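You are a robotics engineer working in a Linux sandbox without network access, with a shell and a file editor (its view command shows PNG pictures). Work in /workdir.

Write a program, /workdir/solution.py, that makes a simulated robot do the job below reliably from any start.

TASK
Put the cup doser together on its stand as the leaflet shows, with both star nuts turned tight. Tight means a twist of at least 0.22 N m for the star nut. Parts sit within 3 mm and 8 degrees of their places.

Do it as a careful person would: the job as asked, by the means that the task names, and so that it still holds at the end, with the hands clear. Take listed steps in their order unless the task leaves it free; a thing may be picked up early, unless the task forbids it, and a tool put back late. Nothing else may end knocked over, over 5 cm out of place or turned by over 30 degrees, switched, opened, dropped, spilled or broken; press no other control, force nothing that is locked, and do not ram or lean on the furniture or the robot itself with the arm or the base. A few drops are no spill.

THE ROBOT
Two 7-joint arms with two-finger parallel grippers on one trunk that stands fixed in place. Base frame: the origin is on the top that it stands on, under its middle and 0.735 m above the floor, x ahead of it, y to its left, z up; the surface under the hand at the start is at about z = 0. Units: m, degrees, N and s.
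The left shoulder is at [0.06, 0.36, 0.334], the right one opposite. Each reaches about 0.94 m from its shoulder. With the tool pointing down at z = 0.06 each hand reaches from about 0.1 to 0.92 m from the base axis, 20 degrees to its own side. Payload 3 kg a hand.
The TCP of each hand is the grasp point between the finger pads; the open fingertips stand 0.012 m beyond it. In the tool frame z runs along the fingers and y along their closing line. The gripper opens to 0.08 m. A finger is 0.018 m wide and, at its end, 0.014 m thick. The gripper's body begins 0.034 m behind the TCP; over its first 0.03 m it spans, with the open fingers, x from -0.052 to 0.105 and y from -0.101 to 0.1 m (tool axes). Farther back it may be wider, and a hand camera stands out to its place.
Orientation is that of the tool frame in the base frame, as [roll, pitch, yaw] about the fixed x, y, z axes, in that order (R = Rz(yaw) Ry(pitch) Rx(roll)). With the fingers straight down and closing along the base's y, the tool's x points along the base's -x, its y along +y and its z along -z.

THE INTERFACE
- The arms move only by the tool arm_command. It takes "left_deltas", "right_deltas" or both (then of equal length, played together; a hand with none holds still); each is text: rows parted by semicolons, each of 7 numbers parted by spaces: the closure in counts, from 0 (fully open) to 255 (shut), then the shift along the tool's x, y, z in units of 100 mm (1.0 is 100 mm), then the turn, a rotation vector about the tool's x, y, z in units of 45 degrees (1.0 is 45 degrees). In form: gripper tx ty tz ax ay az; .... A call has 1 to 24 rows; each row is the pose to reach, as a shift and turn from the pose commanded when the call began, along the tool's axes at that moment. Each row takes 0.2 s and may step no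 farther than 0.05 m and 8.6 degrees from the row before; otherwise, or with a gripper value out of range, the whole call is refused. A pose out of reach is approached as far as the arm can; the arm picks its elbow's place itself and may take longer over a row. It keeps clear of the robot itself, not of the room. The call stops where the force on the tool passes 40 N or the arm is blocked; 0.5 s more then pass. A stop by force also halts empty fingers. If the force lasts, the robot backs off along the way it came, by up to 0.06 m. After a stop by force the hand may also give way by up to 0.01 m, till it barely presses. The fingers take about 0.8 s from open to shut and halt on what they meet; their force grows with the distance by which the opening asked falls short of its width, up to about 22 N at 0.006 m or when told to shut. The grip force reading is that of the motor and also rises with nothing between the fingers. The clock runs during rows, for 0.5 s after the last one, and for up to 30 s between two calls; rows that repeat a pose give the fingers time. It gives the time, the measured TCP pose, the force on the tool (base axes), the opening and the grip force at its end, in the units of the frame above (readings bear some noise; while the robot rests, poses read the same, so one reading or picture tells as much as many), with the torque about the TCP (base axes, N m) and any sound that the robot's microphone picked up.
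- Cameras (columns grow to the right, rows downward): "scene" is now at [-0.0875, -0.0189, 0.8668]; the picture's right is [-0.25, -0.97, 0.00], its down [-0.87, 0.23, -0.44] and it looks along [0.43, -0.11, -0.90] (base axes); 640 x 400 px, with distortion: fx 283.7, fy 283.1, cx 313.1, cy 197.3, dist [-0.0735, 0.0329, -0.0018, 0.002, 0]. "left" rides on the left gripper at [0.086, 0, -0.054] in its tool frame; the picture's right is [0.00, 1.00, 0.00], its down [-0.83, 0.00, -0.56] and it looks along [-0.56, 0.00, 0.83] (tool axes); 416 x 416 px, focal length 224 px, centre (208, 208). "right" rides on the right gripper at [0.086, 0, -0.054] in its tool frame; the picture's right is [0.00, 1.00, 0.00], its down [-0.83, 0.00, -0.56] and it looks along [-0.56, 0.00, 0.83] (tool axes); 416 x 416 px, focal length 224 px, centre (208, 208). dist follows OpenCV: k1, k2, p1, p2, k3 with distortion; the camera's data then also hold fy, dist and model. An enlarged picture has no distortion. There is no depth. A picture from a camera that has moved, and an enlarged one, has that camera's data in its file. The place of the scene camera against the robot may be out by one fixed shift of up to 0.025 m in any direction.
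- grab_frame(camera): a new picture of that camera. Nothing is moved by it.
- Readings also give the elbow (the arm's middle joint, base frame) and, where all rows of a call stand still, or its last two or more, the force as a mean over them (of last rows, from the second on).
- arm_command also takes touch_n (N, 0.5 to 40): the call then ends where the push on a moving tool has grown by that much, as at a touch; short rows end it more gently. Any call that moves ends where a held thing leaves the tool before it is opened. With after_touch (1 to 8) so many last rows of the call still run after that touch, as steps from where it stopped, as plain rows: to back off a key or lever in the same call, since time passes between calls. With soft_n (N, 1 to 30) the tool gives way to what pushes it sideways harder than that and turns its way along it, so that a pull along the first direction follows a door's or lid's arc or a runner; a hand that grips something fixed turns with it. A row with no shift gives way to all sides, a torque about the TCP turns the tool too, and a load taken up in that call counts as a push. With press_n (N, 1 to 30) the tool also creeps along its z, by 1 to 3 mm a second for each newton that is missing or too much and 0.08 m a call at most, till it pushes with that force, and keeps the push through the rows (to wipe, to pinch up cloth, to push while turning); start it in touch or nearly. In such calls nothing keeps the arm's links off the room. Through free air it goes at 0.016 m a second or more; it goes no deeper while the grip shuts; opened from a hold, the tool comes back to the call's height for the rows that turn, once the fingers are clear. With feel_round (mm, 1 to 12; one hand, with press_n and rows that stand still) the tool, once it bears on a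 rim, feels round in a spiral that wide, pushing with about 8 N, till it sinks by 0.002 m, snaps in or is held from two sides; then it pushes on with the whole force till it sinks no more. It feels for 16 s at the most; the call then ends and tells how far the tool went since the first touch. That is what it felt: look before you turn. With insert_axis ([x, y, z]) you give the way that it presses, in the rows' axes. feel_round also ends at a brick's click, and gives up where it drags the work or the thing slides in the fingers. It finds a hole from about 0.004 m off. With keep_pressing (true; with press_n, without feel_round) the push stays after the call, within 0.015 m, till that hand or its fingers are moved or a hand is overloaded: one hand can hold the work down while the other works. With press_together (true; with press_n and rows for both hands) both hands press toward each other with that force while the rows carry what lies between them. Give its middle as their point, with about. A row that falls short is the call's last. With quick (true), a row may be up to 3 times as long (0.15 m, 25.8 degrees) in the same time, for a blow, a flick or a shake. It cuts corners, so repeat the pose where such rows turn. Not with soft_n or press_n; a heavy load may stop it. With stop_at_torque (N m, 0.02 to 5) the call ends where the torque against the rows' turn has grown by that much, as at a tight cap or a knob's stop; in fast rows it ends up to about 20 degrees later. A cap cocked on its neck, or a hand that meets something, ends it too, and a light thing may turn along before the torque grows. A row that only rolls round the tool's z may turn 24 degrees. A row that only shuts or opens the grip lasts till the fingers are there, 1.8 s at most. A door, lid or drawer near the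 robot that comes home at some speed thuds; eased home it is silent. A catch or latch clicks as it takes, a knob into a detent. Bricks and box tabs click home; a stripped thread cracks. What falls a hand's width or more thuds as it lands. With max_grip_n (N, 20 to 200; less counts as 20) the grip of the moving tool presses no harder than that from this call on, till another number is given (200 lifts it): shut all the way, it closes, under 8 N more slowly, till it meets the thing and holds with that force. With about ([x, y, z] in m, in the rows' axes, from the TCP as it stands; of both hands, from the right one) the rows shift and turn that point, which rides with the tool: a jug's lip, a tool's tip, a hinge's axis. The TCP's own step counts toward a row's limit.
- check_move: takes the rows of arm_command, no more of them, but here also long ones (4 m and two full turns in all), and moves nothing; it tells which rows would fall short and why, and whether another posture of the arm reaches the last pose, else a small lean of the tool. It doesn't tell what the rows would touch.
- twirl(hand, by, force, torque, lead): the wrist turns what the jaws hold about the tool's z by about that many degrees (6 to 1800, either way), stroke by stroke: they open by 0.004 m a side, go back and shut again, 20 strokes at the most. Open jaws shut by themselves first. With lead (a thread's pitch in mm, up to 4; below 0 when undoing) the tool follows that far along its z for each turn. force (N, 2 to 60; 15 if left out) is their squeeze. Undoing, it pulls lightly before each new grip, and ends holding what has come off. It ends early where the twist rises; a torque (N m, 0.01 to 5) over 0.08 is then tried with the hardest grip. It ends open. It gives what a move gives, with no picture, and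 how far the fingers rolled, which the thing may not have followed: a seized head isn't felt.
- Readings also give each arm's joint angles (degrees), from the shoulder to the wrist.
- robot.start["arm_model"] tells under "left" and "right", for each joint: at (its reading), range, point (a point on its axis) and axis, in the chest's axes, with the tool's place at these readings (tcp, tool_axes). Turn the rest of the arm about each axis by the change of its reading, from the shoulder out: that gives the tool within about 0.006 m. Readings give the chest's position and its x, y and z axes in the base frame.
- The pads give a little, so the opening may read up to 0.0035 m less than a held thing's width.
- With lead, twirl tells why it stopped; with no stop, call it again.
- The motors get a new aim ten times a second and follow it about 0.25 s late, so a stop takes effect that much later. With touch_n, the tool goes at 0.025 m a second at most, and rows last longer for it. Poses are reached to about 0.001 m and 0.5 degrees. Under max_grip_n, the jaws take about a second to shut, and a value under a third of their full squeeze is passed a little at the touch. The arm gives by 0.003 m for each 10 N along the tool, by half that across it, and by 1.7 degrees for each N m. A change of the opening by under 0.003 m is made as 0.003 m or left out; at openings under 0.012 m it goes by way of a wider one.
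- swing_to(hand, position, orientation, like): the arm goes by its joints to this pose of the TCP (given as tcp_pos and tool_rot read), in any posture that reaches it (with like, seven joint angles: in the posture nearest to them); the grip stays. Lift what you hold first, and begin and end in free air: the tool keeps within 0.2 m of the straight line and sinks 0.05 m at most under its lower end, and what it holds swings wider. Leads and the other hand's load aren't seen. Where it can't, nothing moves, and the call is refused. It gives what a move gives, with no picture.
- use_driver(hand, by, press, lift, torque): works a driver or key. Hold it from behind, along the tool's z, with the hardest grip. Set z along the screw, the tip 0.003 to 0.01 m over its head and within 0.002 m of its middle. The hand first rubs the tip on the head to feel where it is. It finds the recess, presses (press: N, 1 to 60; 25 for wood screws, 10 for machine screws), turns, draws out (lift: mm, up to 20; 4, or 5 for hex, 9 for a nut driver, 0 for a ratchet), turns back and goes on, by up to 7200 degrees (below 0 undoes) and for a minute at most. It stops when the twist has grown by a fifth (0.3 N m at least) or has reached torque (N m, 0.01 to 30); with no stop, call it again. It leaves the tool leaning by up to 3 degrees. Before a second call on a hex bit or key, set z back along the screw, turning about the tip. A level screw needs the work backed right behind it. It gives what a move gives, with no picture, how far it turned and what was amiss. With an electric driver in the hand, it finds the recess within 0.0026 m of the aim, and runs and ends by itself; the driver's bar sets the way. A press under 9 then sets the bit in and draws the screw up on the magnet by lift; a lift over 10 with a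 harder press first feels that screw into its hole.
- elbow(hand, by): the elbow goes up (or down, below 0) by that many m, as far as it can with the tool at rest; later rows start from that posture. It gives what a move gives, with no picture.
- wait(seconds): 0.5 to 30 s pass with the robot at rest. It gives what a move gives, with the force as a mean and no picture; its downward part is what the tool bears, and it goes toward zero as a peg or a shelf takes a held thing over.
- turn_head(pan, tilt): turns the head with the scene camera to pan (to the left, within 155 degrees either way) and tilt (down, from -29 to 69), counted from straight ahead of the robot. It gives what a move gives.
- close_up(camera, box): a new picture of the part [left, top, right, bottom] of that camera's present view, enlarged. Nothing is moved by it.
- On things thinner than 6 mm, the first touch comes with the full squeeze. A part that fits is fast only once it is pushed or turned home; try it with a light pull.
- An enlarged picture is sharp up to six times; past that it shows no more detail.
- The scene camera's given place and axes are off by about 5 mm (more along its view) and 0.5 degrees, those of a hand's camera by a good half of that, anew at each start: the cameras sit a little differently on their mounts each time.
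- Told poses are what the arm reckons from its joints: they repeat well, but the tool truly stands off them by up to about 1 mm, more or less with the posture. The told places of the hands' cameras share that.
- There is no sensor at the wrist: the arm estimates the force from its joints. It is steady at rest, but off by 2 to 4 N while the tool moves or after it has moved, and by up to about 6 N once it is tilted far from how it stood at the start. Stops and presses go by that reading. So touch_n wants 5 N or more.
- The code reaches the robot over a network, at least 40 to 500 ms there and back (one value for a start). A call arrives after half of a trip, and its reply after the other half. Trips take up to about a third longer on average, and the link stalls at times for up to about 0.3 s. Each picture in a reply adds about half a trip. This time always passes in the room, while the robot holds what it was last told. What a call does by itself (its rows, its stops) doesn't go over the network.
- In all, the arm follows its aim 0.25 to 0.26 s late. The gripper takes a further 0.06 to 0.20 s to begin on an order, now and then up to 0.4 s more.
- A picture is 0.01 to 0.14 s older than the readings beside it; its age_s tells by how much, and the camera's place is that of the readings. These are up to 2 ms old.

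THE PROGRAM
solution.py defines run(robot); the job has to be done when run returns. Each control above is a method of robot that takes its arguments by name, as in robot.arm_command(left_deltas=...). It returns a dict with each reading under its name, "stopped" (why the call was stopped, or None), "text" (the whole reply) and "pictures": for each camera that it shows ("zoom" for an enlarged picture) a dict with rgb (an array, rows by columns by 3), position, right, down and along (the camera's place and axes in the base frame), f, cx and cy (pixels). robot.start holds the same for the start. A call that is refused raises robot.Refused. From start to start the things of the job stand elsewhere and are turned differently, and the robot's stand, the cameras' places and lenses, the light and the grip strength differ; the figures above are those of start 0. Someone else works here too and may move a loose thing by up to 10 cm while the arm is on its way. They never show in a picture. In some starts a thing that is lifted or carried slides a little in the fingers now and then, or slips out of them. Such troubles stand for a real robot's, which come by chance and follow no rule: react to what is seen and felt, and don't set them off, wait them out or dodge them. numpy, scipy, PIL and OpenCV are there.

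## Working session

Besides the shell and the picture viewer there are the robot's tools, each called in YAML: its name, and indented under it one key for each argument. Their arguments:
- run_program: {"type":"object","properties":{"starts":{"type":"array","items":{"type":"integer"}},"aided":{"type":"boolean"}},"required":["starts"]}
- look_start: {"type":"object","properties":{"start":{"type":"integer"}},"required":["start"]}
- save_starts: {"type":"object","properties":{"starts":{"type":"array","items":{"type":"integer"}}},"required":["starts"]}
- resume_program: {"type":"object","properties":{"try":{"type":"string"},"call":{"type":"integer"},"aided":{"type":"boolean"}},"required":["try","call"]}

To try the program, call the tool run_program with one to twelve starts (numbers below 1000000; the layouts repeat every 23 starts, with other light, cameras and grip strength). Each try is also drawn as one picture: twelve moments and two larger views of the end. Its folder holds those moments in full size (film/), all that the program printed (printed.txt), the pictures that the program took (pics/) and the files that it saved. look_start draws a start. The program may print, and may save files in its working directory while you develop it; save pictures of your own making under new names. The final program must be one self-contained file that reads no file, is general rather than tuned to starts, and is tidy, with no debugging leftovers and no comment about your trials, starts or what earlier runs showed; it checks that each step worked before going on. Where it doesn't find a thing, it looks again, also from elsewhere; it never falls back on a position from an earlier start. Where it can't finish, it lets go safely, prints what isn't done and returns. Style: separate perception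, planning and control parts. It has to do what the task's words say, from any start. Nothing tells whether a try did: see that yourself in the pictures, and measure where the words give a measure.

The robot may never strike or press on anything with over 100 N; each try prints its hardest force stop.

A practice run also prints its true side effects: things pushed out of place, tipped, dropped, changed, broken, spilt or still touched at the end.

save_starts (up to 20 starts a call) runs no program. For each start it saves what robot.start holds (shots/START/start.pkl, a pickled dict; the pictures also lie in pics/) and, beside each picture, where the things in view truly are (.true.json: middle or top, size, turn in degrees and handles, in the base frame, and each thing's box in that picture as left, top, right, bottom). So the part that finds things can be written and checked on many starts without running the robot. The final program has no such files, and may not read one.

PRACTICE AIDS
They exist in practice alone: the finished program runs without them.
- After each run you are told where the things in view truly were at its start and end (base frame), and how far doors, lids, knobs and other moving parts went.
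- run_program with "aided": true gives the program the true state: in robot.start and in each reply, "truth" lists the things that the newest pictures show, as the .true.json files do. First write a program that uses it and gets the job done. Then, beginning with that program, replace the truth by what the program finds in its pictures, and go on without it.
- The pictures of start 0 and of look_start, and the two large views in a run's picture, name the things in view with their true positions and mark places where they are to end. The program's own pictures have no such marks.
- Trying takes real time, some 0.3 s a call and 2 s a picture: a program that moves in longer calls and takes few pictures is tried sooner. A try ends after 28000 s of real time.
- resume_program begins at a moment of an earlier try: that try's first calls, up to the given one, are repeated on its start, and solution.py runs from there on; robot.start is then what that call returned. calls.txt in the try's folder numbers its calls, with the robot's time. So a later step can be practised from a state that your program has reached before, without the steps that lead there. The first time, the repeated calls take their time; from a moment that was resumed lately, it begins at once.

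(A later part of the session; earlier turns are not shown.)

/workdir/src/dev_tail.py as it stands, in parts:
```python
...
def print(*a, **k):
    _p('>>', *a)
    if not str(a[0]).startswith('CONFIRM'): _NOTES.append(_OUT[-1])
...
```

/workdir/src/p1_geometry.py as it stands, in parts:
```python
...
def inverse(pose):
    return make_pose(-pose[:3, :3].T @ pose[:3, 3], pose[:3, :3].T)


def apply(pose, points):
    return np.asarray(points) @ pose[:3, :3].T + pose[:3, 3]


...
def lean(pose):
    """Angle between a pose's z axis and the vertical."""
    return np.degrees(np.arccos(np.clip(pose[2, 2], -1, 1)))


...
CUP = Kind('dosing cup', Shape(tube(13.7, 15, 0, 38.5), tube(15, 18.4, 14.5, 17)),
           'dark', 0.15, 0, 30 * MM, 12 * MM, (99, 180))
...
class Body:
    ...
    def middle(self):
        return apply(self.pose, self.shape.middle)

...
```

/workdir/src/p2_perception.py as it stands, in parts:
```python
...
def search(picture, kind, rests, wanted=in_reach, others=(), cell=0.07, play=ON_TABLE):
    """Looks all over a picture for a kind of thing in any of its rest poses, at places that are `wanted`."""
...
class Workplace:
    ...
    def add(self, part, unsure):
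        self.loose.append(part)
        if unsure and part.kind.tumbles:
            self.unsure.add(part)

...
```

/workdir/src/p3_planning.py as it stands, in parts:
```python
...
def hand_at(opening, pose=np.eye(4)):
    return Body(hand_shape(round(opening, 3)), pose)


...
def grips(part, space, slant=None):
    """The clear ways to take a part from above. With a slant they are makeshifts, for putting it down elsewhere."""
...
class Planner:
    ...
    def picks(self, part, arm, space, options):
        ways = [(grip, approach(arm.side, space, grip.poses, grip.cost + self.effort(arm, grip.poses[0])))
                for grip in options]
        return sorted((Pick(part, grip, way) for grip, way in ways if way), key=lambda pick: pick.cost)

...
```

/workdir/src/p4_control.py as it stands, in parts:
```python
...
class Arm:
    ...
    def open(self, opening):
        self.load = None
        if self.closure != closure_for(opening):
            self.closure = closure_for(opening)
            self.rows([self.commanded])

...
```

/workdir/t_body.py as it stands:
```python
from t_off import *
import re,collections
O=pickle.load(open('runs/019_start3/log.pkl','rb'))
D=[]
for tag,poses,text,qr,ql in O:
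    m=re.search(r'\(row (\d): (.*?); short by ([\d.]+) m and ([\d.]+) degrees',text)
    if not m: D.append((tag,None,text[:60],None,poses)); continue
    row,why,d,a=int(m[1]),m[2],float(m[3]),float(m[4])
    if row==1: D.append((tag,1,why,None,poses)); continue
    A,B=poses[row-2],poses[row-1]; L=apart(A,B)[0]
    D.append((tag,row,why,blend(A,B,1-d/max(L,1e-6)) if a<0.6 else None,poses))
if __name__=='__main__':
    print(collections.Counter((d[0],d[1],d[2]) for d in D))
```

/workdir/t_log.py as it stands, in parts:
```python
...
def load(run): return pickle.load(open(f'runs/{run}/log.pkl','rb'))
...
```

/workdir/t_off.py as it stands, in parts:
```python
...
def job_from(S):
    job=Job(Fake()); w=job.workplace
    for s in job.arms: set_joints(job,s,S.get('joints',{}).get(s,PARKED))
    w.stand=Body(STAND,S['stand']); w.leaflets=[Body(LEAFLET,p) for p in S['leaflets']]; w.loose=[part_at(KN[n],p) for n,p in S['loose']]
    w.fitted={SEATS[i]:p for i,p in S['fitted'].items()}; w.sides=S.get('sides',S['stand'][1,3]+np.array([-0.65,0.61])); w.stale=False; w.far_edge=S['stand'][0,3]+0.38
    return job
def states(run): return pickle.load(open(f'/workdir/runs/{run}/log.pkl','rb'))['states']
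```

View /workdir/runs/025_start15/film.png

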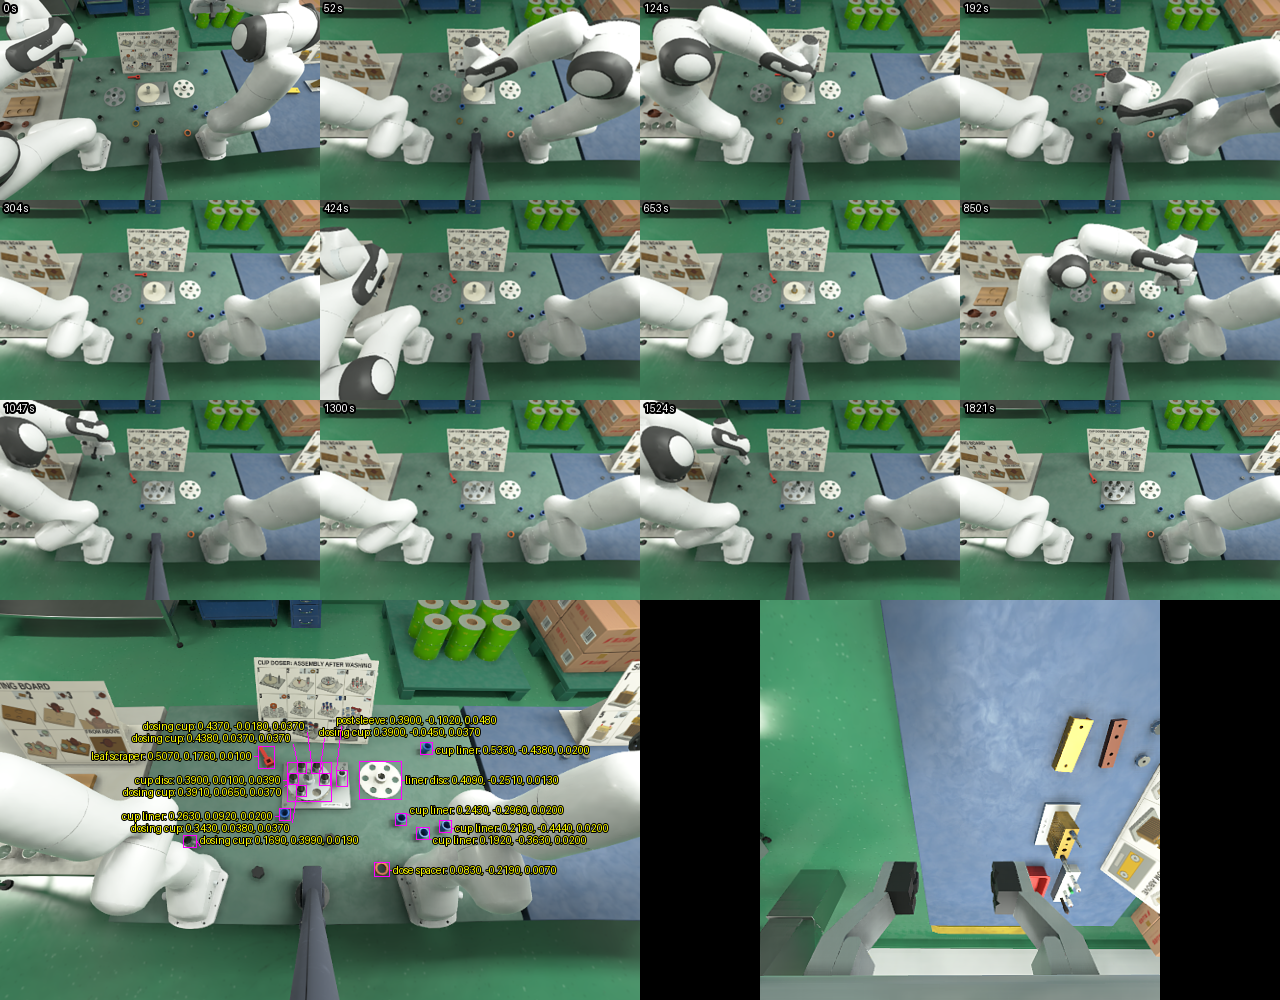

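```bash
cd /workdir && awk -F'[][]' '$2>=770' runs/025_start15/dev.txt | cut -c1-210 | head -70
```

```text
[772] enter seated 55.2 short 0.0 t=1605.3 real=1635 cpu=355
[773]   pushed 6  to 61.7 at 61.8 F [0.7, -0.1, -1.3]
[774]   pushed 14  to 55.2 at 56.0 F [0.5, -0.9, -0.7]
[777]   fit p109 sight_seat cup disc sup 0.84 shown 0.56 col 0.89 d [ 0.54  0.12 -0.1 ] r [-0.01  0.01 -0.03]
[777] HEIGHT dosing cup -1.3 tcp 0.1829
[777] fit_part ==== 7 dosing cup t=1614.5 real=1645 cpu=355
[777] relocate dosing cup [0.224, 0.339] t=1614.5 real=1648 cpu=358
[784]   swung True left 2 [-34.7   9.3 -59.7  94.9   8.   80.5  -5.5] dq [ 55.   4. -60.  -0.   8.   0.  -6.] elbow off 0.035 err 0.0009 0.14
[794]   swung True right 2 [ 44.5  46.2  32.8  94.7 -10.8  39.4 -64.3] dq [ -8.   3.   9.  -0. -11.   1.   7.] elbow off 0.028 err 0.0019 0.22
[796]   locate p110 sight dosing cup sup 0.64 shown 1.00 col 0.46 d [-2.45 -0.39 -0.04] r [0.   0.   2.38]
[796] grip right dosing cup [0.222, 0.339] cost 2.8 tilt 17 q [ 44.5  46.2  32.8  94.7 -10.8  39.4 -64.3] t=1661.1 real=1682 cpu=363
[798]   locate p111 sight dosing cup sup 0.53 shown 1.00 col 0.04 d [ 0.   -0.03 -0.35] r [ 0.14  0.19 19.82]
[802]   fit p112 measure_load dosing cup sup 0.65 shown 0.88 col 0.04 d [-0.09 -0.19  0.03] r [0.27 0.14 0.34]
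[802]   locate p112 measure_load dosing cup sup 0.66 shown 0.88 col 0.04 d [ 0.04 -0.3   0.16] r [0.53 0.36 0.44]
[802] put_down  t=1673.2 real=1691 cpu=363
[806]   swung True right 1 [ 40.7  25.7  21.8 124.7  -2.4  16.8 -28.6] dq [-2.  0.  2. -0. -3.  0.  2.] elbow off 0.006 err 0.0002 0.20
[809]   call arm_command right {'touch_n': 5} stopped: stopped in row 7 (right hand): the force on the tool changed by as much as was asked [0.3304, 0.1895, 0.0382] F [1.4, -0.1, -0.5] T [0.11, 0.23, 0.08] w 0.
[814]   swung True right 1 [ 46.7  29.9  17.7 113.1 -14.1  39.1 -31.7] dq [-17.   1.  17.  -0. -14.   1.   9.] elbow off 0.042 err 0.0008 0.14
[816]   locate p113 sight dosing cup sup 0.57 shown 1.00 col 0.46 d [-0.   -1.   -0.06] r [0.05 0.05 2.25]
[816]   locate p113 sight cup liner sup 0.63 shown 0.95 col 0.96 d [-0.86  0.04 -0.15] r [ 0.02  0.14 -2.48]
[816] grip right dosing cup [0.33, 0.19] cost 4.9 tilt 0 q [ 46.7  29.9  17.7 113.1 -14.1  39.1 -31.7] t=1695.1 real=1715 cpu=365
[818]   locate p114 sight dosing cup sup 0.73 shown 1.00 col 0.31 d [-0.24  0.7  -0.36] r [  0.24   0.08 -19.29]
[821] line_up right nudge -0.3 w 0.0293 held [-0.0391  0.0336 38.6   ] t=1707.4 real=1724 cpu=365
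[823]   swung True right 1 [  21.1    3.9   33.3  139.3   -3.5   37.4 -121.9] dq [-38.   1.  38.   0.  -4.  -0.   3.] elbow off 0.014 err 0.0008 0.38
[825]   fit p115 measure_load dosing cup sup 0.54 shown 0.88 col 0.36 d [-0.24 -1.15 -0.22] r [-0.02  0.49 -0.01]
[825]   locate p115 measure_load dosing cup sup 0.54 shown 0.88 col 0.36 d [-0.96 -1.21 -0.52] r [-0.14  0.96  0.67]
[825]   locate p115 measure_load dosing cup sup 0.54 shown 0.89 col 0.36 d [-0.92 -1.23 -0.48] r [-0.15  0.97  1.81]
[825]   fit p115 sight_seat cup disc sup 0.80 shown 0.35 col 0.88 d [-0.22 -1.53 -0.06] r [ 0.01 -0.01 -0.29]
[827]   fit p116 measure_load dosing cup sup 0.69 shown 0.85 col 0.27 d [-0.13  0.73 -0.05] r [ 0.01  0.18 -0.02]
[827]   locate p116 measure_load dosing cup sup 0.69 shown 0.85 col 0.27 d [-0.34  0.76 -0.15] r [ 0.03  0.32 -0.08]
[827]   fit p116 sight_seat cup disc sup 0.78 shown 0.12 col 0.86 d [ 0.31  0.95 -0.03] r [ 0.    0.   -0.14]
[828] enter seated 56.3 short -0.0 t=1721.1 real=1743 cpu=366
[829]   pushed 6  to 62.8 at 62.4 F [1.3, 0.7, -1.5]
[830]   pushed 14  to 56.3 at 56.4 F [0.6, 0.0, -2.6]
[833]   fit p117 sight_seat cup disc sup 0.73 shown 0.46 col 0.87 d [ 0.11  0.37 -0.21] r [-0.01 -0.    0.25]
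[833] HEIGHT dosing cup -1.7 tcp 0.1834
[833] fit_part ==== 8 dosing cup t=1730.5 real=1755 cpu=366
[833] make_room dosing cup [0.168, 0.399] t=1730.5 real=1757 cpu=369
[833] examine dosing cup [0.168, 0.399] t=1730.5 real=1757 cpu=369
[835]   swung True right 1 [ 45.   42.1  30.3  84.1  -6.1  55.8 -78.6] dq [-7.  2.  9. -0. -8.  0.  4.] elbow off 0.022 err 0.0007 0.10
[837]   locate p118 sight dosing cup sup 0.62 shown 0.86 col 0.24 d [0.21 0.12 0.08] r [-0.07 -0.17  3.32]
[837]   locate p118 sight dosing cup sup 0.62 shown 0.86 col 0.24 d [0.21 0.12 0.08] r [-0.07 -0.17  3.32]
[837] >> Trying again: the dosing cup cannot be gripped where it lies.
[837] fit_part ==== 8 dosing cup t=1737.2 real=1765 cpu=372
[837] make_room dosing cup [0.168, 0.399] t=1737.2 real=1767 cpu=374
[837] examine dosing cup [0.168, 0.399] t=1737.2 real=1767 cpu=374
[839]   swung True right 1 [ 45.   42.2  30.3  84.   -6.1  55.9 -78.8] dq [-7.  2.  9. -0. -8.  0.  4.] elbow off 0.022 err 0.0003 0.14
[841]   locate p119 sight dosing cup sup 0.62 shown 0.86 col 0.25 d [ 0.16 -0.03  0.1 ] r [ -0.01  -0.17 -10.28]
[841]   locate p119 sight dosing cup sup 0.62 shown 0.86 col 0.25 d [ 0.16 -0.03  0.1 ] r [ -0.01  -0.17 -10.28]
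[841] >> Trying again: the dosing cup cannot be gripped where it lies.
[841] fit_part ==== 8 dosing cup t=1745.8 real=1776 cpu=377
[841] make_room dosing cup [0.168, 0.399] t=1745.8 real=1778 cpu=379
[841] examine dosing cup [0.168, 0.399] t=1745.8 real=1778 cpu=379
[843]   swung True right 1 [ 45.   42.2  30.3  84.   -6.1  55.9 -78.8] dq [-7.  2.  9. -0. -8.  0.  4.] elbow off 0.022 err 0.0002 0.14
[845]   locate p120 sight dosing cup sup 0.60 shown 0.86 col 0.24 d [ 0.2  -0.07  0.11] r [-0.02 -0.24  2.55]
[845]   locate p120 sight dosing cup sup 0.60 shown 0.86 col 0.24 d [ 0.2  -0.07  0.11] r [-0.02 -0.24  2.55]
[845] >> Trying again: the dosing cup cannot be gripped where it lies.
[845] fit_part ==== 8 dosing cup t=1754.4 real=1787 cpu=382
[845] make_room dosing cup [0.169, 0.399] t=1754.4 real=1789 cpu=384
[845] examine dosing cup [0.169, 0.399] t=1754.4 real=1789 cpu=384
[847]   swung True right 1 [ 45.   42.2  30.3  84.1  -6.1  55.8 -78.7] dq [-7.  2.  9. -0. -8.  0.  4.] elbow off 0.022 err 0.0007 0.14
[849]   locate p121 sight dosing cup sup 0.62 shown 0.87 col 0.24 d [-0.17  0.04  0.07] r [-0.06 -0.18  5.16]
[849]   locate p121 sight dosing cup sup 0.62 shown 0.87 col 0.24 d [-0.17  0.04  0.07] r [-0.06 -0.18  5.16]
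[849] >> Trying again: the dosing cup cannot be gripped where it lies.
[849] fit_part ==== 8 dosing cup t=1763.2 real=1800 cpu=388
[849] make_room dosing cup [0.168, 0.399] t=1763.2 real=1802 cpu=390
[849] examine dosing cup [0.168, 0.399] t=1763.2 real=1802 cpu=390
[851]   swung True right 1 [ 45.   42.2  30.3  84.1  -6.1  55.9 -78.7] dq [-7.  2.  9. -0. -8.  0.  4.] elbow off 0.022 err 0.0005 0.14
[853]   locate p122 sight dosing cup sup 0.61 shown 0.87 col 0.24 d [0.05 0.03 0.09] r [-0.04 -0.18  3.75]
[853]   locate p122 sight dosing cup sup 0.61 shown 0.87 col 0.24 d [0.05 0.03 0.09] r [-0.04 -0.18  3.75]
```

```bash
cd /workdir && awk -F'[][]' '$2>=300 && $2<=600' runs/025_start15/dev.txt | grep -v "swung\|  fit p\|  locate p\|pushed" | cut -c1-230 | head -70; cat t_off.py
```

```text
[307]   discover [50] 1 [] missing ['dosing cup'] cpu 1
[322]   discover [51] 1 [] missing ['dosing cup'] cpu 1
[339]   discover [52] 1 [] missing ['dosing cup'] cpu 1
[344]   discover [53] 1 [] missing ['dosing cup'] cpu 1
[366]   discover [54] 1 [] missing ['dosing cup'] cpu 2
[371] examine dosing cup [0.103, 0.184] t=767.9 real=723 cpu=102
[389]   discover [55] 1 ['dosing cup [0.103, 0.184]'] missing ['dosing cup'] cpu 3
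[393]   discover [57] 1 [] missing ['dosing cup'] cpu 3
[410]   discover [58] 1 [] missing ['dosing cup'] cpu 2
[416]   discover [59] 1 [] missing ['dosing cup'] cpu 3
[420]   discover [60] 1 [] missing ['dosing cup'] cpu 1
[424]   discover [61] 1 [] missing ['dosing cup'] cpu 1
[431] grip left cup disc [0.385, 0.256] cost 43.7 tilt 0 q [ 31.4  -6.2 -14.9 166.7  -5.1  19.4 -42.2] t=890.2 real=816 cpu=116
[436] line_up left nudge -0.3 w 0.0417 held [ 0.413  -0.0227 27.5012] t=902.9 real=826 cpu=116
[447] enter seated 53.0 short 24.0 t=917.7 real=843 cpu=117
[452] HEIGHT cup disc -0.2 tcp 0.1716
[452] fit_part ==== 3 dosing cup t=928.4 real=855 cpu=117
[459] grip left dosing cup [0.6, 0.278] cost 11.8 tilt 0 q [ 31.4  21.2 -22.1 128.1  14.3  33.1 -61.3] t=938.5 real=864 cpu=119
[464] line_up left nudge -0.3 w 0.0286 held [-0.4768  0.0336 38.2999] t=950.3 real=874 cpu=119
[476] enter seated 56.0 short 0.0 t=972.6 real=907 cpu=120
[481] HEIGHT dosing cup -0.5 tcp 0.1838
[481] fit_part ==== 4 dosing cup t=981.4 real=918 cpu=120
[488] grip left dosing cup [0.535, 0.382] cost 5.8 tilt 0 q [ 25.8  12.6 -26.8 141.9  12.5  27.2 -56.5] t=994.1 real=928 cpu=121
[493] line_up left nudge -0.3 w 0.0286 held [ 0.8613 -0.0336 38.5974] t=1005.6 real=938 cpu=122
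[495]   call arm_command left {} stopped: stopped in row 4 (left hand): the held thing left the tool [0.5432, 0.3012, 0.1251] F [0.5, 1.4, -0.1] T [-0.26, 0.13, 0.02] w 0.0 {'t': 1007.6}
[495] >> Trying again: the dosing cup slipped out of the fingers.
[495] fit_part ==== 4 dosing cup t=1007.6 real=941 cpu=122
[495] take_stock  t=1007.6 real=941 cpu=122
[509] examine dosing cup [0.536, 0.362] t=1020.2 real=967 cpu=132
[519]   discover [74, 75, 76, 77, 78, 79, 80, 81] 1 ['dosing cup [0.536, 0.362]'] missing ['dosing cup'] cpu 11
[519] examine dosing cup [0.292, -0.497] lean 99 t=1049.5 real=1125 cpu=270
[536] examine dosing cup [0.321, 0.52] lean 99 t=1108.0 real=1168 cpu=274
[569] examine dosing cup [0.32, -0.53] lean 99 t=1160.1 real=1205 cpu=277
[600] examine dosing cup [0.298, 0.493] lean 99 t=1209.2 real=1239 cpu=281
"""offline harness: job_from(state) builds a Job with a fake robot"""
import sys,time,pickle,glob
src=''.join(open(f).read() for f in sorted(glob.glob('/workdir/src/p[1-9]_*.py'))); exec(src)
np.set_printoptions(precision=3,suppress=True,linewidth=190)
KN={k.name:k for k in KINDS}
def set_joints(job,side,q):
    p=Chain(side).forward(np.array(q,float))[0]; r=job.link.readings
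    r[side+'_tcp_pos']=p[:3,3].tolist(); r[side+'_tool_rot']=Rotation.from_matrix(p[:3,:3]).as_euler('xyz',True).tolist(); r[side+'_joint angles']=list(q)
class Fake:
    start={f'{s}_{k}':v for s in('left','right') for k,v in dict(tcp_pos=[0,0,0],tool_rot=[0,0,0],width=0.08).items()}
def job_from(S):
    job=Job(Fake()); w=job.workplace
    for s in job.arms: set_joints(job,s,S.get('joints',{}).get(s,PARKED))
    w.stand=Body(STAND,S['stand']); w.leaflets=[Body(LEAFLET,p) for p in S['leaflets']]; w.loose=[part_at(KN[n],p) for n,p in S['loose']]
    w.fitted={SEATS[i]:p for i,p in S['fitted'].items()}; w.sides=S.get('sides',S['stand'][1,3]+np.array([-0.65,0.61])); w.stale=False; w.far_edge=S['stand'][0,3]+0.38
    return job
def states(run): return pickle.load(open(f'/workdir/runs/{run}/log.pkl','rb'))['states']
```

```bash
cd /workdir && awk -F'[][]' '$2<=306' runs/025_start15/dev.txt | grep -v "swung\|  fit p\|  locate p\|pushed" | cut -c1-520 | head -50; awk -F'[][]' '$2>=600 && $2<=700' runs/025_start15/dev.txt | grep  "discover\|examine\|take_st" | cut -c1-330; grep -n "0.168\|0.169" runs/025_start15/dev.txt | head -3 | cut -c1-300
```

```text
[21] calibrated [ 3.0179 -0.5696 -3.845 ] [-0.2589  0.0627  0.1522] [ 0.3902  0.0099 -0.    ] -90.18794745017485
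[21] take_stock  t=51.8 real=48 cpu=9
[35]   discover [4, 5, 6, 7, 8, 9, 10, 11] 1 ['cup disc [0.385, 0.256]', 'thrust ring [0.172, 0.109]', 'dose spacer [0.082, -0.218]', 'liner disc [0.407, -0.251]', 'cup liner [0.532, -0.439]', 'scraper [0.535, 0.115]', 'cup liner [0.243, -0.296]', 'cup liner [0.264, 0.092]', 'post sleeve [0.591, -0.3]', 'star nut [0.179, -0.058]', 'cup liner [0.19, -0.363]', 'dosing cup [0.107, 0.0]', 'dosing cup [0.599, 0.279]', 'dosing cup [0.42, 0.408]', 'cup liner [0.214, -0.445]', 'dosing cup [0.224, 0.339]', 'dosing cup [0.53
[48] calibrated [ 0.6598  0.9346 -0.255 ] [ 0.2879 -0.0396 -0.0889] [0.3903 0.0094 0.    ] -90.23499409327346
[52]   discover [15] 1 ['cup liner [0.247, -0.515]'] missing ['dosing cup'] cpu 1
[72]   discover [16] 1 [] missing ['dosing cup'] cpu 1
[82]   discover [17] 1 [] missing ['dosing cup'] cpu 1
[97]   discover [18] 1 [] missing ['dosing cup'] cpu 1
[114]   discover [19] 1 [] missing ['dosing cup'] cpu 2
[119]   discover [20] 1 [] missing ['dosing cup'] cpu 1
[140]   discover [21] 1 [] missing ['dosing cup'] cpu 2
[145]   discover [22] 1 ['dosing cup [0.104, 0.184]'] missing [] cpu 2
[145] relocate scraper [0.535, 0.115] t=323.8 real=335 cpu=65
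[151] grip left scraper [0.535, 0.115] cost 6.7 tilt 0 q [  3.   20.5  27.2 130.4 -17.3  32.4  42.3] t=336.7 real=344 cpu=65
[157] put_down  t=348.7 real=354 cpu=65
[162]   call arm_command left {'touch_n': 5} stopped: stopped in row 7 (left hand): the force on the tool changed by as much as was asked [0.4703, 0.1758, 0.0191] F [1.7, 0.6, 0.2] T [-0.12, 0.05, 0.03] w 0.0293 {'t': 360.4}
[164] relocate dosing cup [0.107, 0.0] t=363.8 real=371 cpu=66
[175] grip left dosing cup [0.104, -0.001] cost 8.2 tilt 30 q [   3.3    9.2   62.7  152.7   30.6   39.9 -140.2] t=378.9 real=384 cpu=68
[181] put_down  t=391.7 real=394 cpu=68
[188]   call arm_command left {'touch_n': 5} stopped: stopped in row 6 (left hand): the force on the tool changed by as much as was asked [0.2102, 0.0078, 0.0379] F [2.3, 0.7, -1.6] T [0.15, 0.24, 0.0] w 0.029 {'t': 408.1}
[190] fit_part ==== 0 post sleeve t=411.5 real=420 cpu=69
[205] grip right post sleeve [0.591, -0.299] cost 25.1 tilt 0 q [-31.5  18.2  37.3 130.2 -18.9  36.5 -25.2] t=442.2 real=443 cpu=71
[210] line_up right nudge -0.3 w 0.0293 held [ 0.0325  0.1239 69.8999] t=453.7 real=452 cpu=71
[221] enter seated 82.0 short 6.0 t=469.5 real=473 cpu=72
[226] HEIGHT post sleeve -0.6 tcp 0.2151
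[226] fit_part ==== 1 thrust ring t=482.4 real=489 cpu=72
[232]   discover [34] 1 [] missing ['dosing cup'] cpu 1
[232] grip right thrust ring [0.172, 0.108] cost 66.1 tilt 0 q [ 54.7  12.7  20.6 141.2 -10.1  27.2 -36.1] t=490.9 real=499 cpu=76
[237] line_up right nudge -0.3 w 0.0421 held [-0.2021  0.0087 13.201 ] t=506.4 real=511 cpu=76
[246] enter seated 29.6 short 48.0 t=519.3 real=529 cpu=77
[251] HEIGHT thrust ring 0.0 tcp 0.1578
[251] fit_part ==== 2 cup disc t=528.7 real=540 cpu=77
[251] take_stock  t=528.7 real=540 cpu=77
[265]   discover [40, 41, 42, 43, 44, 45, 46, 47] 1 [] missing ['dosing cup'] cpu 10
[275]   discover [48] 1 [] missing ['dosing cup'] cpu 0
[297]   discover [49] 1 [] missing ['dosing cup'] cpu 1
[600] examine dosing cup [0.298, 0.493] lean 99 t=1209.2 real=1239 cpu=281
[612]   discover [74, 75, 76, 77, 78, 79, 80, 81] 3 ['dosing cup [0.292, -0.497] lean 99', 'dosing cup [0.321, 0.52] lean 99', 'dosing cup [0.32, -0.53] lean 99', 'dosing cup [0.298, 0.493] lean 99'] missing ['dosing cup'] cpu 152
[617]   discover [87] 1 [] missing ['dosing cup'] cpu 1
[617]   discover [87] 3 [] missing ['dosing cup'] cpu 19
[623]   discover [88] 1 [] missing ['dosing cup'] cpu 0
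[623]   discover [88] 3 [] missing ['dosing cup'] cpu 3
[643]   discover [89] 1 [] missing ['dosing cup'] cpu 1
[643]   discover [89] 3 [] missing ['dosing cup'] cpu 5
[653]   discover [90] 1 [] missing ['dosing cup'] cpu 1
[653]   discover [90] 3 [] missing ['dosing cup'] cpu 9
[668]   discover [91] 1 [] missing ['dosing cup'] cpu 1
[668]   discover [91] 3 [] missing ['dosing cup'] cpu 6
[684]   discover [92] 1 [] missing ['dosing cup'] cpu 1
[684] examine dosing cup [0.165, 0.419] lean 99 t=1430.6 real=1452 cpu=345
[690]   discover [92] 3 ['dosing cup [0.165, 0.419] lean 99'] missing [] cpu 9
13:[35]   discover [4, 5, 6, 7, 8, 9, 10, 11] 1 ['cup disc [0.385, 0.256]', 'thrust ring [0.172, 0.109]', 'dose spacer [0.082, -0.218]', 'liner disc [0.407, -0.251]', 'cup liner [0.532, -0.439]', 'scraper [0.535, 0.115]', 'cup liner [0.243, -0.296]', 'cup liner [0.264, 0.092]', 'post sleeve [0.591, 
364:[833] make_room dosing cup [0.168, 0.399] t=1730.5 real=1757 cpu=369
365:[833] examine dosing cup [0.168, 0.399] t=1730.5 real=1757 cpu=369
```

```bash
cd /workdir && cat t_log.py | head -40; python3 t_log.py 025_start15 v/a.png 92r 93 118 22 55 56; ls runs/025_start15 runs/025_start15/pics | head -20
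```

```text
"""usage: t_log.py RUN out.png pic... : draws logged fits on logged pictures"""
import sys,pickle
exec(open('t_det.py').read().split("if __name__")[0])
KN={k.name:k for k in KINDS}
def body_of(name,pose):
    if isinstance(name,tuple): return Body(Shape(*hand_shape(round(name[1],3)).blocks[:7]),pose)
    if name in KN: return part_at(KN[name],pose)
    return Body({'stand':STAND,'leaflet':LEAFLET,'trunk':TRUNK}[name],pose)
def load(run): return pickle.load(open(f'runs/{run}/log.pkl','rb'))
def pic_of(L,i):
    p=L['pics'][i]; return Picture(cv2.imdecode(p['jpg'],1),p['pose'],p['focal'],p['centre'])
if __name__=='__main__':
    L=load(sys.argv[1]); ims=[]
    for a in sys.argv[3:]:
        raw=a.endswith('r'); i=int(a.rstrip('r')); pic=pic_of(L,i); im=pic.rgb.copy()
        last={}
        for f in L['fits']:
            if f['pic']==i: last[(str(f['name']),tuple(f['start'][:3,3].round(2)))]=f
        if not raw:
          for f in last.values():
            P,_,_=pic.edges(body_of(f['name'],f['pose']),[body_of(*o) for o in f['others']])
            for u in pic.project(P): cv2.circle(im,tuple((u*8).astype(int)),6,(255,0,255),-1,cv2.LINE_AA,3)
        cv2.putText(im,a,(5,20),0,0.7,(255,255,0),2)
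        ims.append(im)
    cols=min(len(ims),2 if len(ims)<=4 else 3); w=max(i.shape[1] for i in ims)
    grid(sys.argv[2],ims,cols,min(1,1700/(cols*w)))
runs/025_start15:
calls.txt
dev.txt
film
film.png
log.pkl
pics
printed.txt
solution.py

runs/025_start15/pics:
000_left.json
000_left.png
000_right.json
000_right.png
000_scene.json
000_scene.png
012_zoom.json
012_zoom.png
013_zoom.json
```

View /workdir/v/a.png

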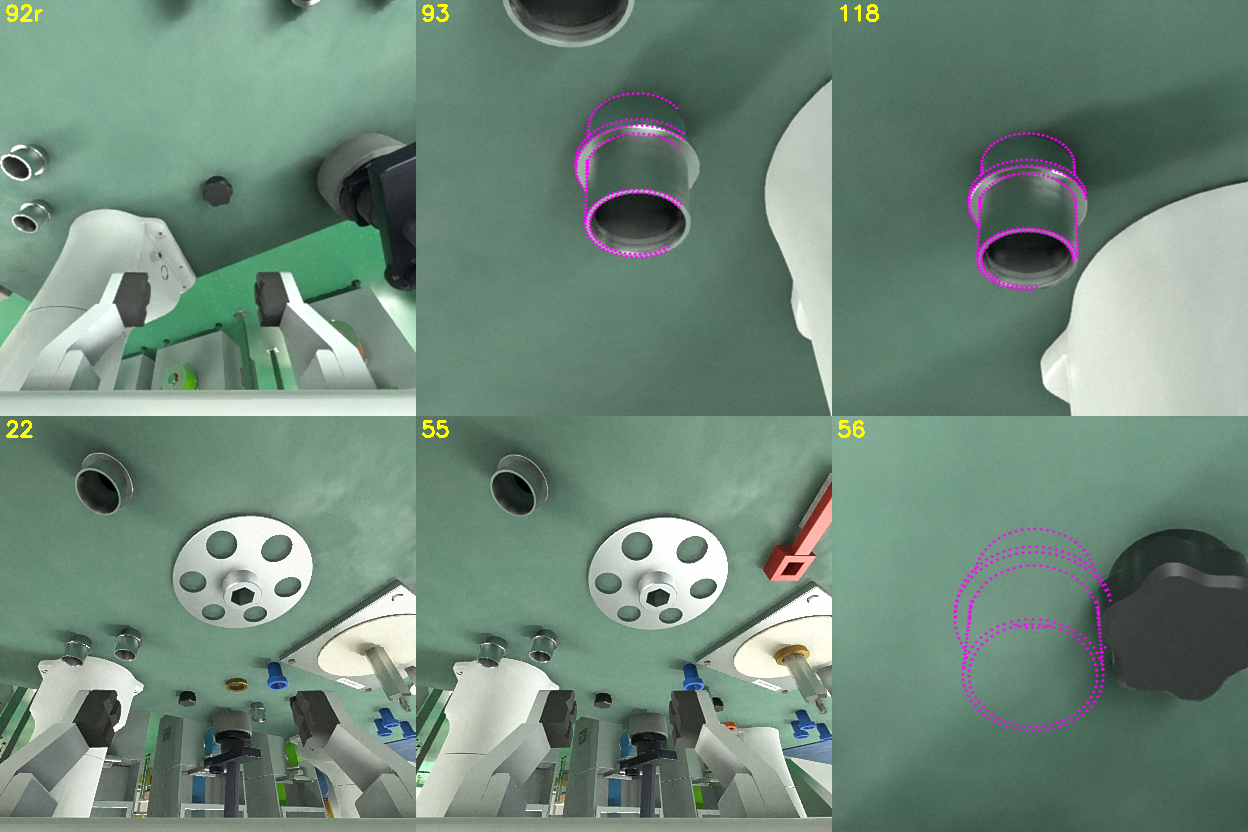

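```bash
cd /workdir; cat resume.py; cat > t1.py <<'EOF'
exec(open('t_off.py').read())
S=states('025_start15'); k=max(S); job=job_from(S[k]); w=job.workplace
cup=[p for p in w.loose if p.kind is CUP][0]; print(cup.pose, [ (p.kind.name,p.middle[:2]) for p in w.loose if np.linalg.norm(p.middle-cup.middle)<0.25])
space=w.space(cup)
for slant in sorted(itertools.product((0,-10,10,-17,17,-24,24,-32,30,-42,42,-55,55,-70),(0,-5.5,5.5)),key=slant_cost):
    g=grips(cup,space,slant)
    if g: print(slant,len(g),[round(x.cost) for x in g],{s:[round(p.cost) for p in job.planner.picks(cup,a,space,g)] for s,a in job.arms.items()})
EOF
python3 t1.py
```

```text
import sys,pickle
S=pickle.load(open(f'runs/{sys.argv[1]}/log.pkl','rb'))['states']
c=[call for call,s in S.items() if s['seat']==int(sys.argv[2])]
call=c[int(sys.argv[3]) if len(sys.argv)>3 else 0]
pickle.dump(S[call],open('resume.pkl','wb')); print('call',call,'t',S[call]['t'],'of',c)
[[1.    0.    0.    0.168]
 [0.    1.    0.    0.399]
 [0.    0.    1.    0.   ]
 [0.    0.    0.    1.   ]] [('star nut', array([0.072, 0.168])), ('dosing cup', array([0.168, 0.399]))]
(42, 0) 3 [28, 17, 28] {'left': [39], 'right': []}
(-70, 0) 3 [30, 21, 30] {'left': [26, 34, 34], 'right': []}
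(42, 5.5) 3 [22, 18, 23] {'left': [29, 33, 34], 'right': []}
(-70, -5.5) 3 [32, 23, 33] {'left': [27, 37, 37], 'right': []}
(-70, 5.5) 3 [35, 30, 35] {'left': [34, 39, 40], 'right': []}
```

```bash
cd /workdir && cat build.sh; python3 - <<'EOF'
import pickle,glob,collections
c=collections.Counter()
import re
for f in sorted(glob.glob('runs/02[45]*/log.pkl')):
    L=pickle.load(open(f,'rb'))
    for ctl,a,r in L['calls']:
        if ctl=='check_move' and 'every row is in reach' not in r:
            t=r['text']; k=re.sub(r'[-\d.]+','#',t)[:200]
            if c[k]==0 and len(c)<8: print(f[5:17],t[:420].replace('\n',' | '))
            c[k]+=1
EOF
```

```text
#!/bin/bash
cd /workdir; cat src/p[1-9]_*.py > solution.py; [ "$1" = final ] || cat src/dev_tail.py >> solution.py; python3 -c "import solution" && wc -l solution.py
```

```bash
cd /workdir && python3 - <<'EOF'
import pickle,glob,collections
c=collections.Counter()
import re
for f in sorted(glob.glob('runs/02[45]*/log.pkl')):
    L=pickle.load(open(f,'rb'))
    for ctl,a,r in L['calls']:
        if ctl=='check_move' and any('fall short' in k for k in r):
            t=str({k:v for k,v in r.items() if k!='text'}); k=re.sub(r'[-\d.]+','#',t)[:60]
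            if c[k]==0 and len(c)<6: print(f[5:17],t[:620].replace('\n',' | '))
            c[k]+=1
print(c.values())
EOF
head -30 exp5_tail.py
```

```text
dict_values([])

import pickle, time
def check(arm, poses):
    start = inverse(arm.commanded)
    steps = [np.r_[(start @ pose)[:3, 3] / 0.1, rotation_vector(start @ pose) / 45] for pose in poses]
    text = ';'.join(f'{arm.closure} ' + ' '.join(f'{number:.5f}' for number in step) for step in steps)
    return arm.link.robot.check_move(**{f'{arm.side}_deltas': text})['text']
def run(robot):
    job = Job(robot); L, R = job.arms['left'], job.arms['right']
    job.park(L, R)
    R.open(0.05)
    out = []; t = time.time()
    def probe(tag, poses):
        out.append((tag, poses, check(R, poses), R.joints, L.joints))
    for yaw in range(-180, 180, 30):
        D = pointing_down(yaw)
        q = R.chain.posture(shift(0.36, 0.0, 0.25) @ D)
        try: job.swing(R, q); R.straighten(q)
        except Setback as e: print(yaw, e); continue
        for z in (0.01, 0.06, 0.115, 0.16):
            for a in (-70, -45, -20, 0, 25):
                s = (0.06, 0.36) + 0.28 * unit(a)
                probe('other', [shift(0.34, s[1], z) @ D, shift(*s, z) @ D, shift(0.06, 0.36, z) @ D])
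            for x in (0.0, 0.05, 0.1):
                probe('other', [shift(0.3, 0.16, z) @ D, shift(x, 0.16, z) @ D, shift(x, 0.36, z) @ D])
            for a in (-70, -45, -20, 0, 25, 50):
                s = 0.23 * unit(a)
                probe('mast', [shift(0.3, s[1], z) @ D, shift(*s, z) @ D, shift(0, 0, z) @ D])
            for x in (0.0, 0.05):
                probe('mast', [shift(0.3, 0.16, z) @ D, shift(x, 0.16, z) @ D, shift(x, 0, z) @ D])
```

```bash
cd /workdir && sed -n 30,80p exp5_tail.py; grep -l "probe\|'other'" runs/*/solution.py | head -5; python3 - <<'EOF'
import pickle,glob,collections,re
c=collections.Counter()
for f in sorted(glob.glob('runs/02[45]*/log.pkl')):
    L=pickle.load(open(f,'rb'))
    for ctl,a,r in L['calls']:
        if ctl=='check_move' and 'fall short' in r['text']:
            t=r['text']; k=re.sub(r'[-\d.]+','#',t)[:60]
            if c[k]==0 and len(c)<5: print(f[5:17],list(r),t[:520].replace('\n',' | '))
            c[k]+=1
print(c.values())
EOF
head -30 t_body5.py
```

```text
                probe('mast', [shift(0.3, 0.16, z) @ D, shift(x, 0.16, z) @ D, shift(x, 0, z) @ D])
        for tilt in (-40, -20, 0, 20):
            D = pointing_down(yaw, tilt)
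            for z in (0.01, 0.115):
                for a in (-40, 0, 40, 70):
                    s = (0.06, -0.36) + 0.36 * unit(a)
                    probe('own', [shift(0.4, s[1], 0.2) @ D, shift(*s, z) @ D, shift(0.06, -0.36, z) @ D])
    print(time.time() - t)
    pickle.dump(out, open('log.pkl', 'wb'))
runs/016_start8/solution.py
runs/019_start3/solution.py
dict_values([])
from t_body import *
T=collections.defaultdict(dict)
for tag,row,why,pose,poses in D:
    if tag=='other' and abs(poses[1][1,3]-0.16)<1e-6 and abs(poses[0][0,3]-0.3)<1e-6:
        yaw=round(heading(poses[0]@turn(y=180)))
        T[(round(poses[1][0,3],2),round(poses[1][2,3],3))][yaw]=(f'{pose[1,3]:.3f}' if row==3 and pose is not None else f'r{row}')+why[-5:]
for k in sorted(T): print(k,T[k])
print(collections.Counter(d[2] for d in D))
print([o[2] for o in O if 'another' in o[2]][:2]); print([o[2] for o in O if 'lean' in o[2]][:2])
```

```bash
cd /workdir && cat t_body.py | head -30; python3 - <<'EOF'
import pickle,glob,collections,re
L=pickle.load(open('runs/025_start16/log.pkl','rb'))
seen=set()
for ctl,a,r in L['calls']:
    if ctl=='check_move':
        k=tuple(r)
        if k not in seen: seen.add(k); print({a:str(b)[:400] for a,b in r.items()})
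EOF
```

```text
from t_off import *
import re,collections
O=pickle.load(open('runs/019_start3/log.pkl','rb'))
D=[]
for tag,poses,text,qr,ql in O:
    m=re.search(r'\(row (\d): (.*?); short by ([\d.]+) m and ([\d.]+) degrees',text)
    if not m: D.append((tag,None,text[:60],None,poses)); continue
    row,why,d,a=int(m[1]),m[2],float(m[3]),float(m[4])
    if row==1: D.append((tag,1,why,None,poses)); continue
    A,B=poses[row-2],poses[row-1]; L=apart(A,B)[0]
    D.append((tag,row,why,blend(A,B,1-d/max(L,1e-6)) if a<0.6 else None,poses))
if __name__=='__main__':
    print(collections.Counter((d[0],d[1],d[2]) for d in D))
{'stopped': 'None', 'text': 'every row is in reach', 'every row is in reach': ''}
```

```bash
cd /workdir && python3 t_body.py | cut -c1-1200; python3 - <<'EOF'
import pickle
O=pickle.load(open('runs/019_start3/log.pkl','rb'))
print([o[2] for o in O if 'own' == o[0] and 'row 3' in o[2]][0])
EOF
cat > t2.py <<'EOF'
from t_body import *
# for probes toward a base: the nearest radial distance of the hand model to the base axis below z=.152
for tag in ('own','other'):
  rows=[]
  for t,row,why,pose,poses in D:
    if t==tag and row==3 and pose is not None and pose[2,3]<0.03:
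        c=np.array([0.06,-0.36 if tag=='own' else 0.36]); P=hand_at(0.05,pose).surface; P=P[P[:,2]<0.15]
        d=np.hypot(*(P[:,:2]-c).T); i=d.argmin()
        rows.append((round(d[i]*1000),round(np.hypot(*(pose[:2,3]-c))*1000),apply(inverse(pose),P[i]).round(3).tolist(),round(P[i,2]*1000),round(180-lean(pose)),why[-22:]))
  print(tag,len(rows)); [print(r) for r in sorted(rows)[:14]]; print(np.percentile([r[0] for r in rows],[25,50,75]))
EOF
python3 t2.py
```

```text
Counter({('mast', 3, "the arm would meet the robot's body"): 225, ('own', 3, "the arm would meet the robot's body"): 215, ('other', 3, "the arm would meet the robot's body"): 124, ('other', 3, 'the arm would meet the other arm'): 119, ('own', 3, 'joint 4 at its end (1 is at the shoulder)'): 108, ('mast', 2, "the arm would meet the robot's body"): 82, ('other', 2, "the arm would meet the robot's body"): 79, ('mast', 2, 'joint 4 at its end (1 is at the shoulder)'): 51, ('other', 1, 'the arm would meet the other arm'): 36, ('other', 1, "the arm would meet the robot's body"): 15, ('own', 1, "the arm would meet the robot's body"): 14, ('own', 3, 'joint 4, 7 at its end (1 is at the shoulder)'): 13, ('other', 1, 'the arm is stretched'): 11, ('own', 3, 'joint 4, 6 at its end (1 is at the shoulder)'): 11, ('mast', 2, 'joint 1, 4 at its end (1 is at the shoulder)'): 7, ('own', 2, "the arm would meet the robot's body"): 6, ('own', 1, 'joint 2, 7 at its end (1 is at the shoulder)'): 6, ('mast', 1, "the arm would meet the robot's body"): 6, ('mast', 2, 'joint 4, 7 at its end (1 is at the shoulder)'): 5, ('mast', 2, 'joint 4, 6 at its end (1 is at the shoulder)'): 5, ('own', 3, 'joint 5 at its e
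right hand would fall short: row 3 (row 3: joint 4 at its end (1 is at the shoulder); short by 0.222 m and 0.0 degrees; no clear posture reaches the last pose from here)
own 176
(66, 222, [-0.035, 0.09, -0.162], 112, 40, '(1 is at the shoulder)')
(68, 224, [-0.035, 0.09, -0.162], 112, 40, '(1 is at the shoulder)')
(69, 187, [0.035, 0.09, -0.14], 130, 20, " meet the robot's body")
(72, 193, [-0.035, 0.09, -0.14], 130, 20, " meet the robot's body")
(75, 193, [-0.035, 0.09, -0.14], 130, 20, " meet the robot's body")
(76, 194, [-0.035, 0.09, -0.14], 130, 20, " meet the robot's body")
(80, 221, [-0.035, 0.09, -0.162], 112, 40, " meet the robot's body")
(82, 203, [0.035, 0.09, -0.14], 130, 20, " meet the robot's body")
(84, 155, [-0.035, 0.09, -0.118], 128, 0, " meet the robot's body")
(84, 169, [-0.035, 0.09, -0.118], 128, 0, " meet the robot's body")
(84, 190, [-0.035, 0.09, -0.14], 130, 20, " meet the robot's body")
(84, 205, [0.035, 0.09, -0.14], 130, 20, " meet the robot's body")
(85, 242, [-0.035, 0.09, -0.162], 112, 40, " meet the robot's body")
(86, 132, [0.106, 0.014, -0.046], 113, 40, " meet the robot's body")
[ 94.   100.   107.25]
other 61
(85, 163, [-0.035, 0.09, -0.118], 128, 0, " meet the robot's body")
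(88, 159, [-0.035, 0.09, -0.118], 128, 0, " meet the robot's body")
(88, 174, [0.035, 0.09, -0.118], 128, 0, " meet the robot's body")
(89, 168, [-0.035, 0.09, -0.118], 128, 0, " meet the robot's body")
(89, 175, [-0.035, 0.09, -0.118], 128, 0, " meet the robot's body")
(90, 169, [0.035, 0.09, -0.118], 128, 0, " meet the robot's body")
(92, 174, [0.035, 0.09, -0.118], 128, 0, " meet the robot's body")
(97, 189, [-0.035, 0.09, -0.118], 128, 0, " meet the robot's body")
(97, 192, [-0.022, 0.103, -0.118], 128, 0, 'uld meet the other arm')
(97, 192, [0.022, 0.103, -0.118], 128, 0, 'uld meet the other arm')
(97, 201, [-0.022, 0.103, -0.118], 128, 0, " meet the robot's body")
(98, 171, [0.035, 0.09, -0.118], 128, 0, " meet the robot's body")
(98, 193, [-0.022, -0.103, -0.084], 94, 0, 'uld meet the other arm')
(98, 196, [-0.022, -0.103, -0.101], 111, 0, " meet the robot's body")
[ 98. 102. 105.]
```

```bash
cd /workdir && cat > t3.py <<'EOF'
exec(open('t_off.py').read())
import re
rows=[]; seen={}
for f in sorted(glob.glob('runs/0[12]*_start*/log.pkl')):
    n=int(re.search(r'start(\d+)',f)[1])
    try: L=pickle.load(open(f,'rb'))
    except Exception: continue
    if isinstance(L,dict) and L.get('stocks') and sum(len(s.get('found',[])) for s in L['stocks'][:1])>12: seen[n]=L
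allp=[]
for n,L in sorted(seen.items()):
    parts=[(k,p[:2,3]) for s in L['stocks'][:8] for k,p in s['found']]
    allp+=[(n,k,p) for k,p in parts]
    for k,p in parts:
        rows.append((round(min(np.hypot(*(p-(0.06,y))) for y in (-.36,.36)),3),n,k,p.round(3).tolist()))
print(sorted(seen)); [print(r) for r in sorted(rows)[:16]]
im=np.full((800,1600,3),255,np.uint8)
col={'dosing cup':(90,90,90),'cup liner':(255,0,0),'thrust ring':(0,200,200),'dose spacer':(0,120,255),'star nut':(0,0,0),'scraper':(0,0,255),'post sleeve':(0,160,0)}
px=lambda p:(int(800-p[1]*1000),int(740-p[0]*1000))
for n,k,p in allp: cv2.circle(im,px(p),8,col.get(k,(200,0,200)),2)
cv2.circle(im,px((.169,.399)),8,(90,90,90),-1)
for y in (-.36,.36): cv2.circle(im,px((.06,y)),70,(0,0,0),1); cv2.circle(im,px((.06,y)),104,(0,0,255),1)
cv2.circle(im,px((0,0)),47,(0,0,0),1)
cv2.imwrite('v/a.png',im)
EOF
python3 t3.py
```

```text
[0, 1, 2, 3, 4, 5, 6, 7, 8, 9, 10, 12, 13, 14, 15, 16, 17]
(np.float64(0.13), 15, 'cup liner', [0.19, -0.363])
(np.float64(0.138), 17, 'cup liner', [0.195, -0.387])
(np.float64(0.143), 15, 'dose spacer', [0.082, -0.218])
(np.float64(0.144), 0, 'star nut', [0.189, -0.422])
(np.float64(0.144), 7, 'cup liner', [0.155, -0.252])
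(np.float64(0.144), 17, 'dosing cup', [0.197, 0.318])
(np.float64(0.146), 3, 'thrust ring', [0.021, 0.219])
(np.float64(0.146), 12, 'star nut', [0.205, 0.353])
(np.float64(0.147), 6, 'dosing cup', [0.205, 0.381])
(np.float64(0.147), 10, 'cup liner', [0.203, -0.327])
(np.float64(0.152), 3, 'star nut', [0.177, 0.262])
(np.float64(0.154), 7, 'dosing cup', [0.204, 0.414])
(np.float64(0.156), 0, 'dosing cup', [0.12, 0.216])
(np.float64(0.156), 13, 'star nut', [0.176, -0.256])
(np.float64(0.16), 4, 'dosing cup', [0.092, 0.203])
(np.float64(0.161), 2, 'cup liner', [0.218, -0.39])
```

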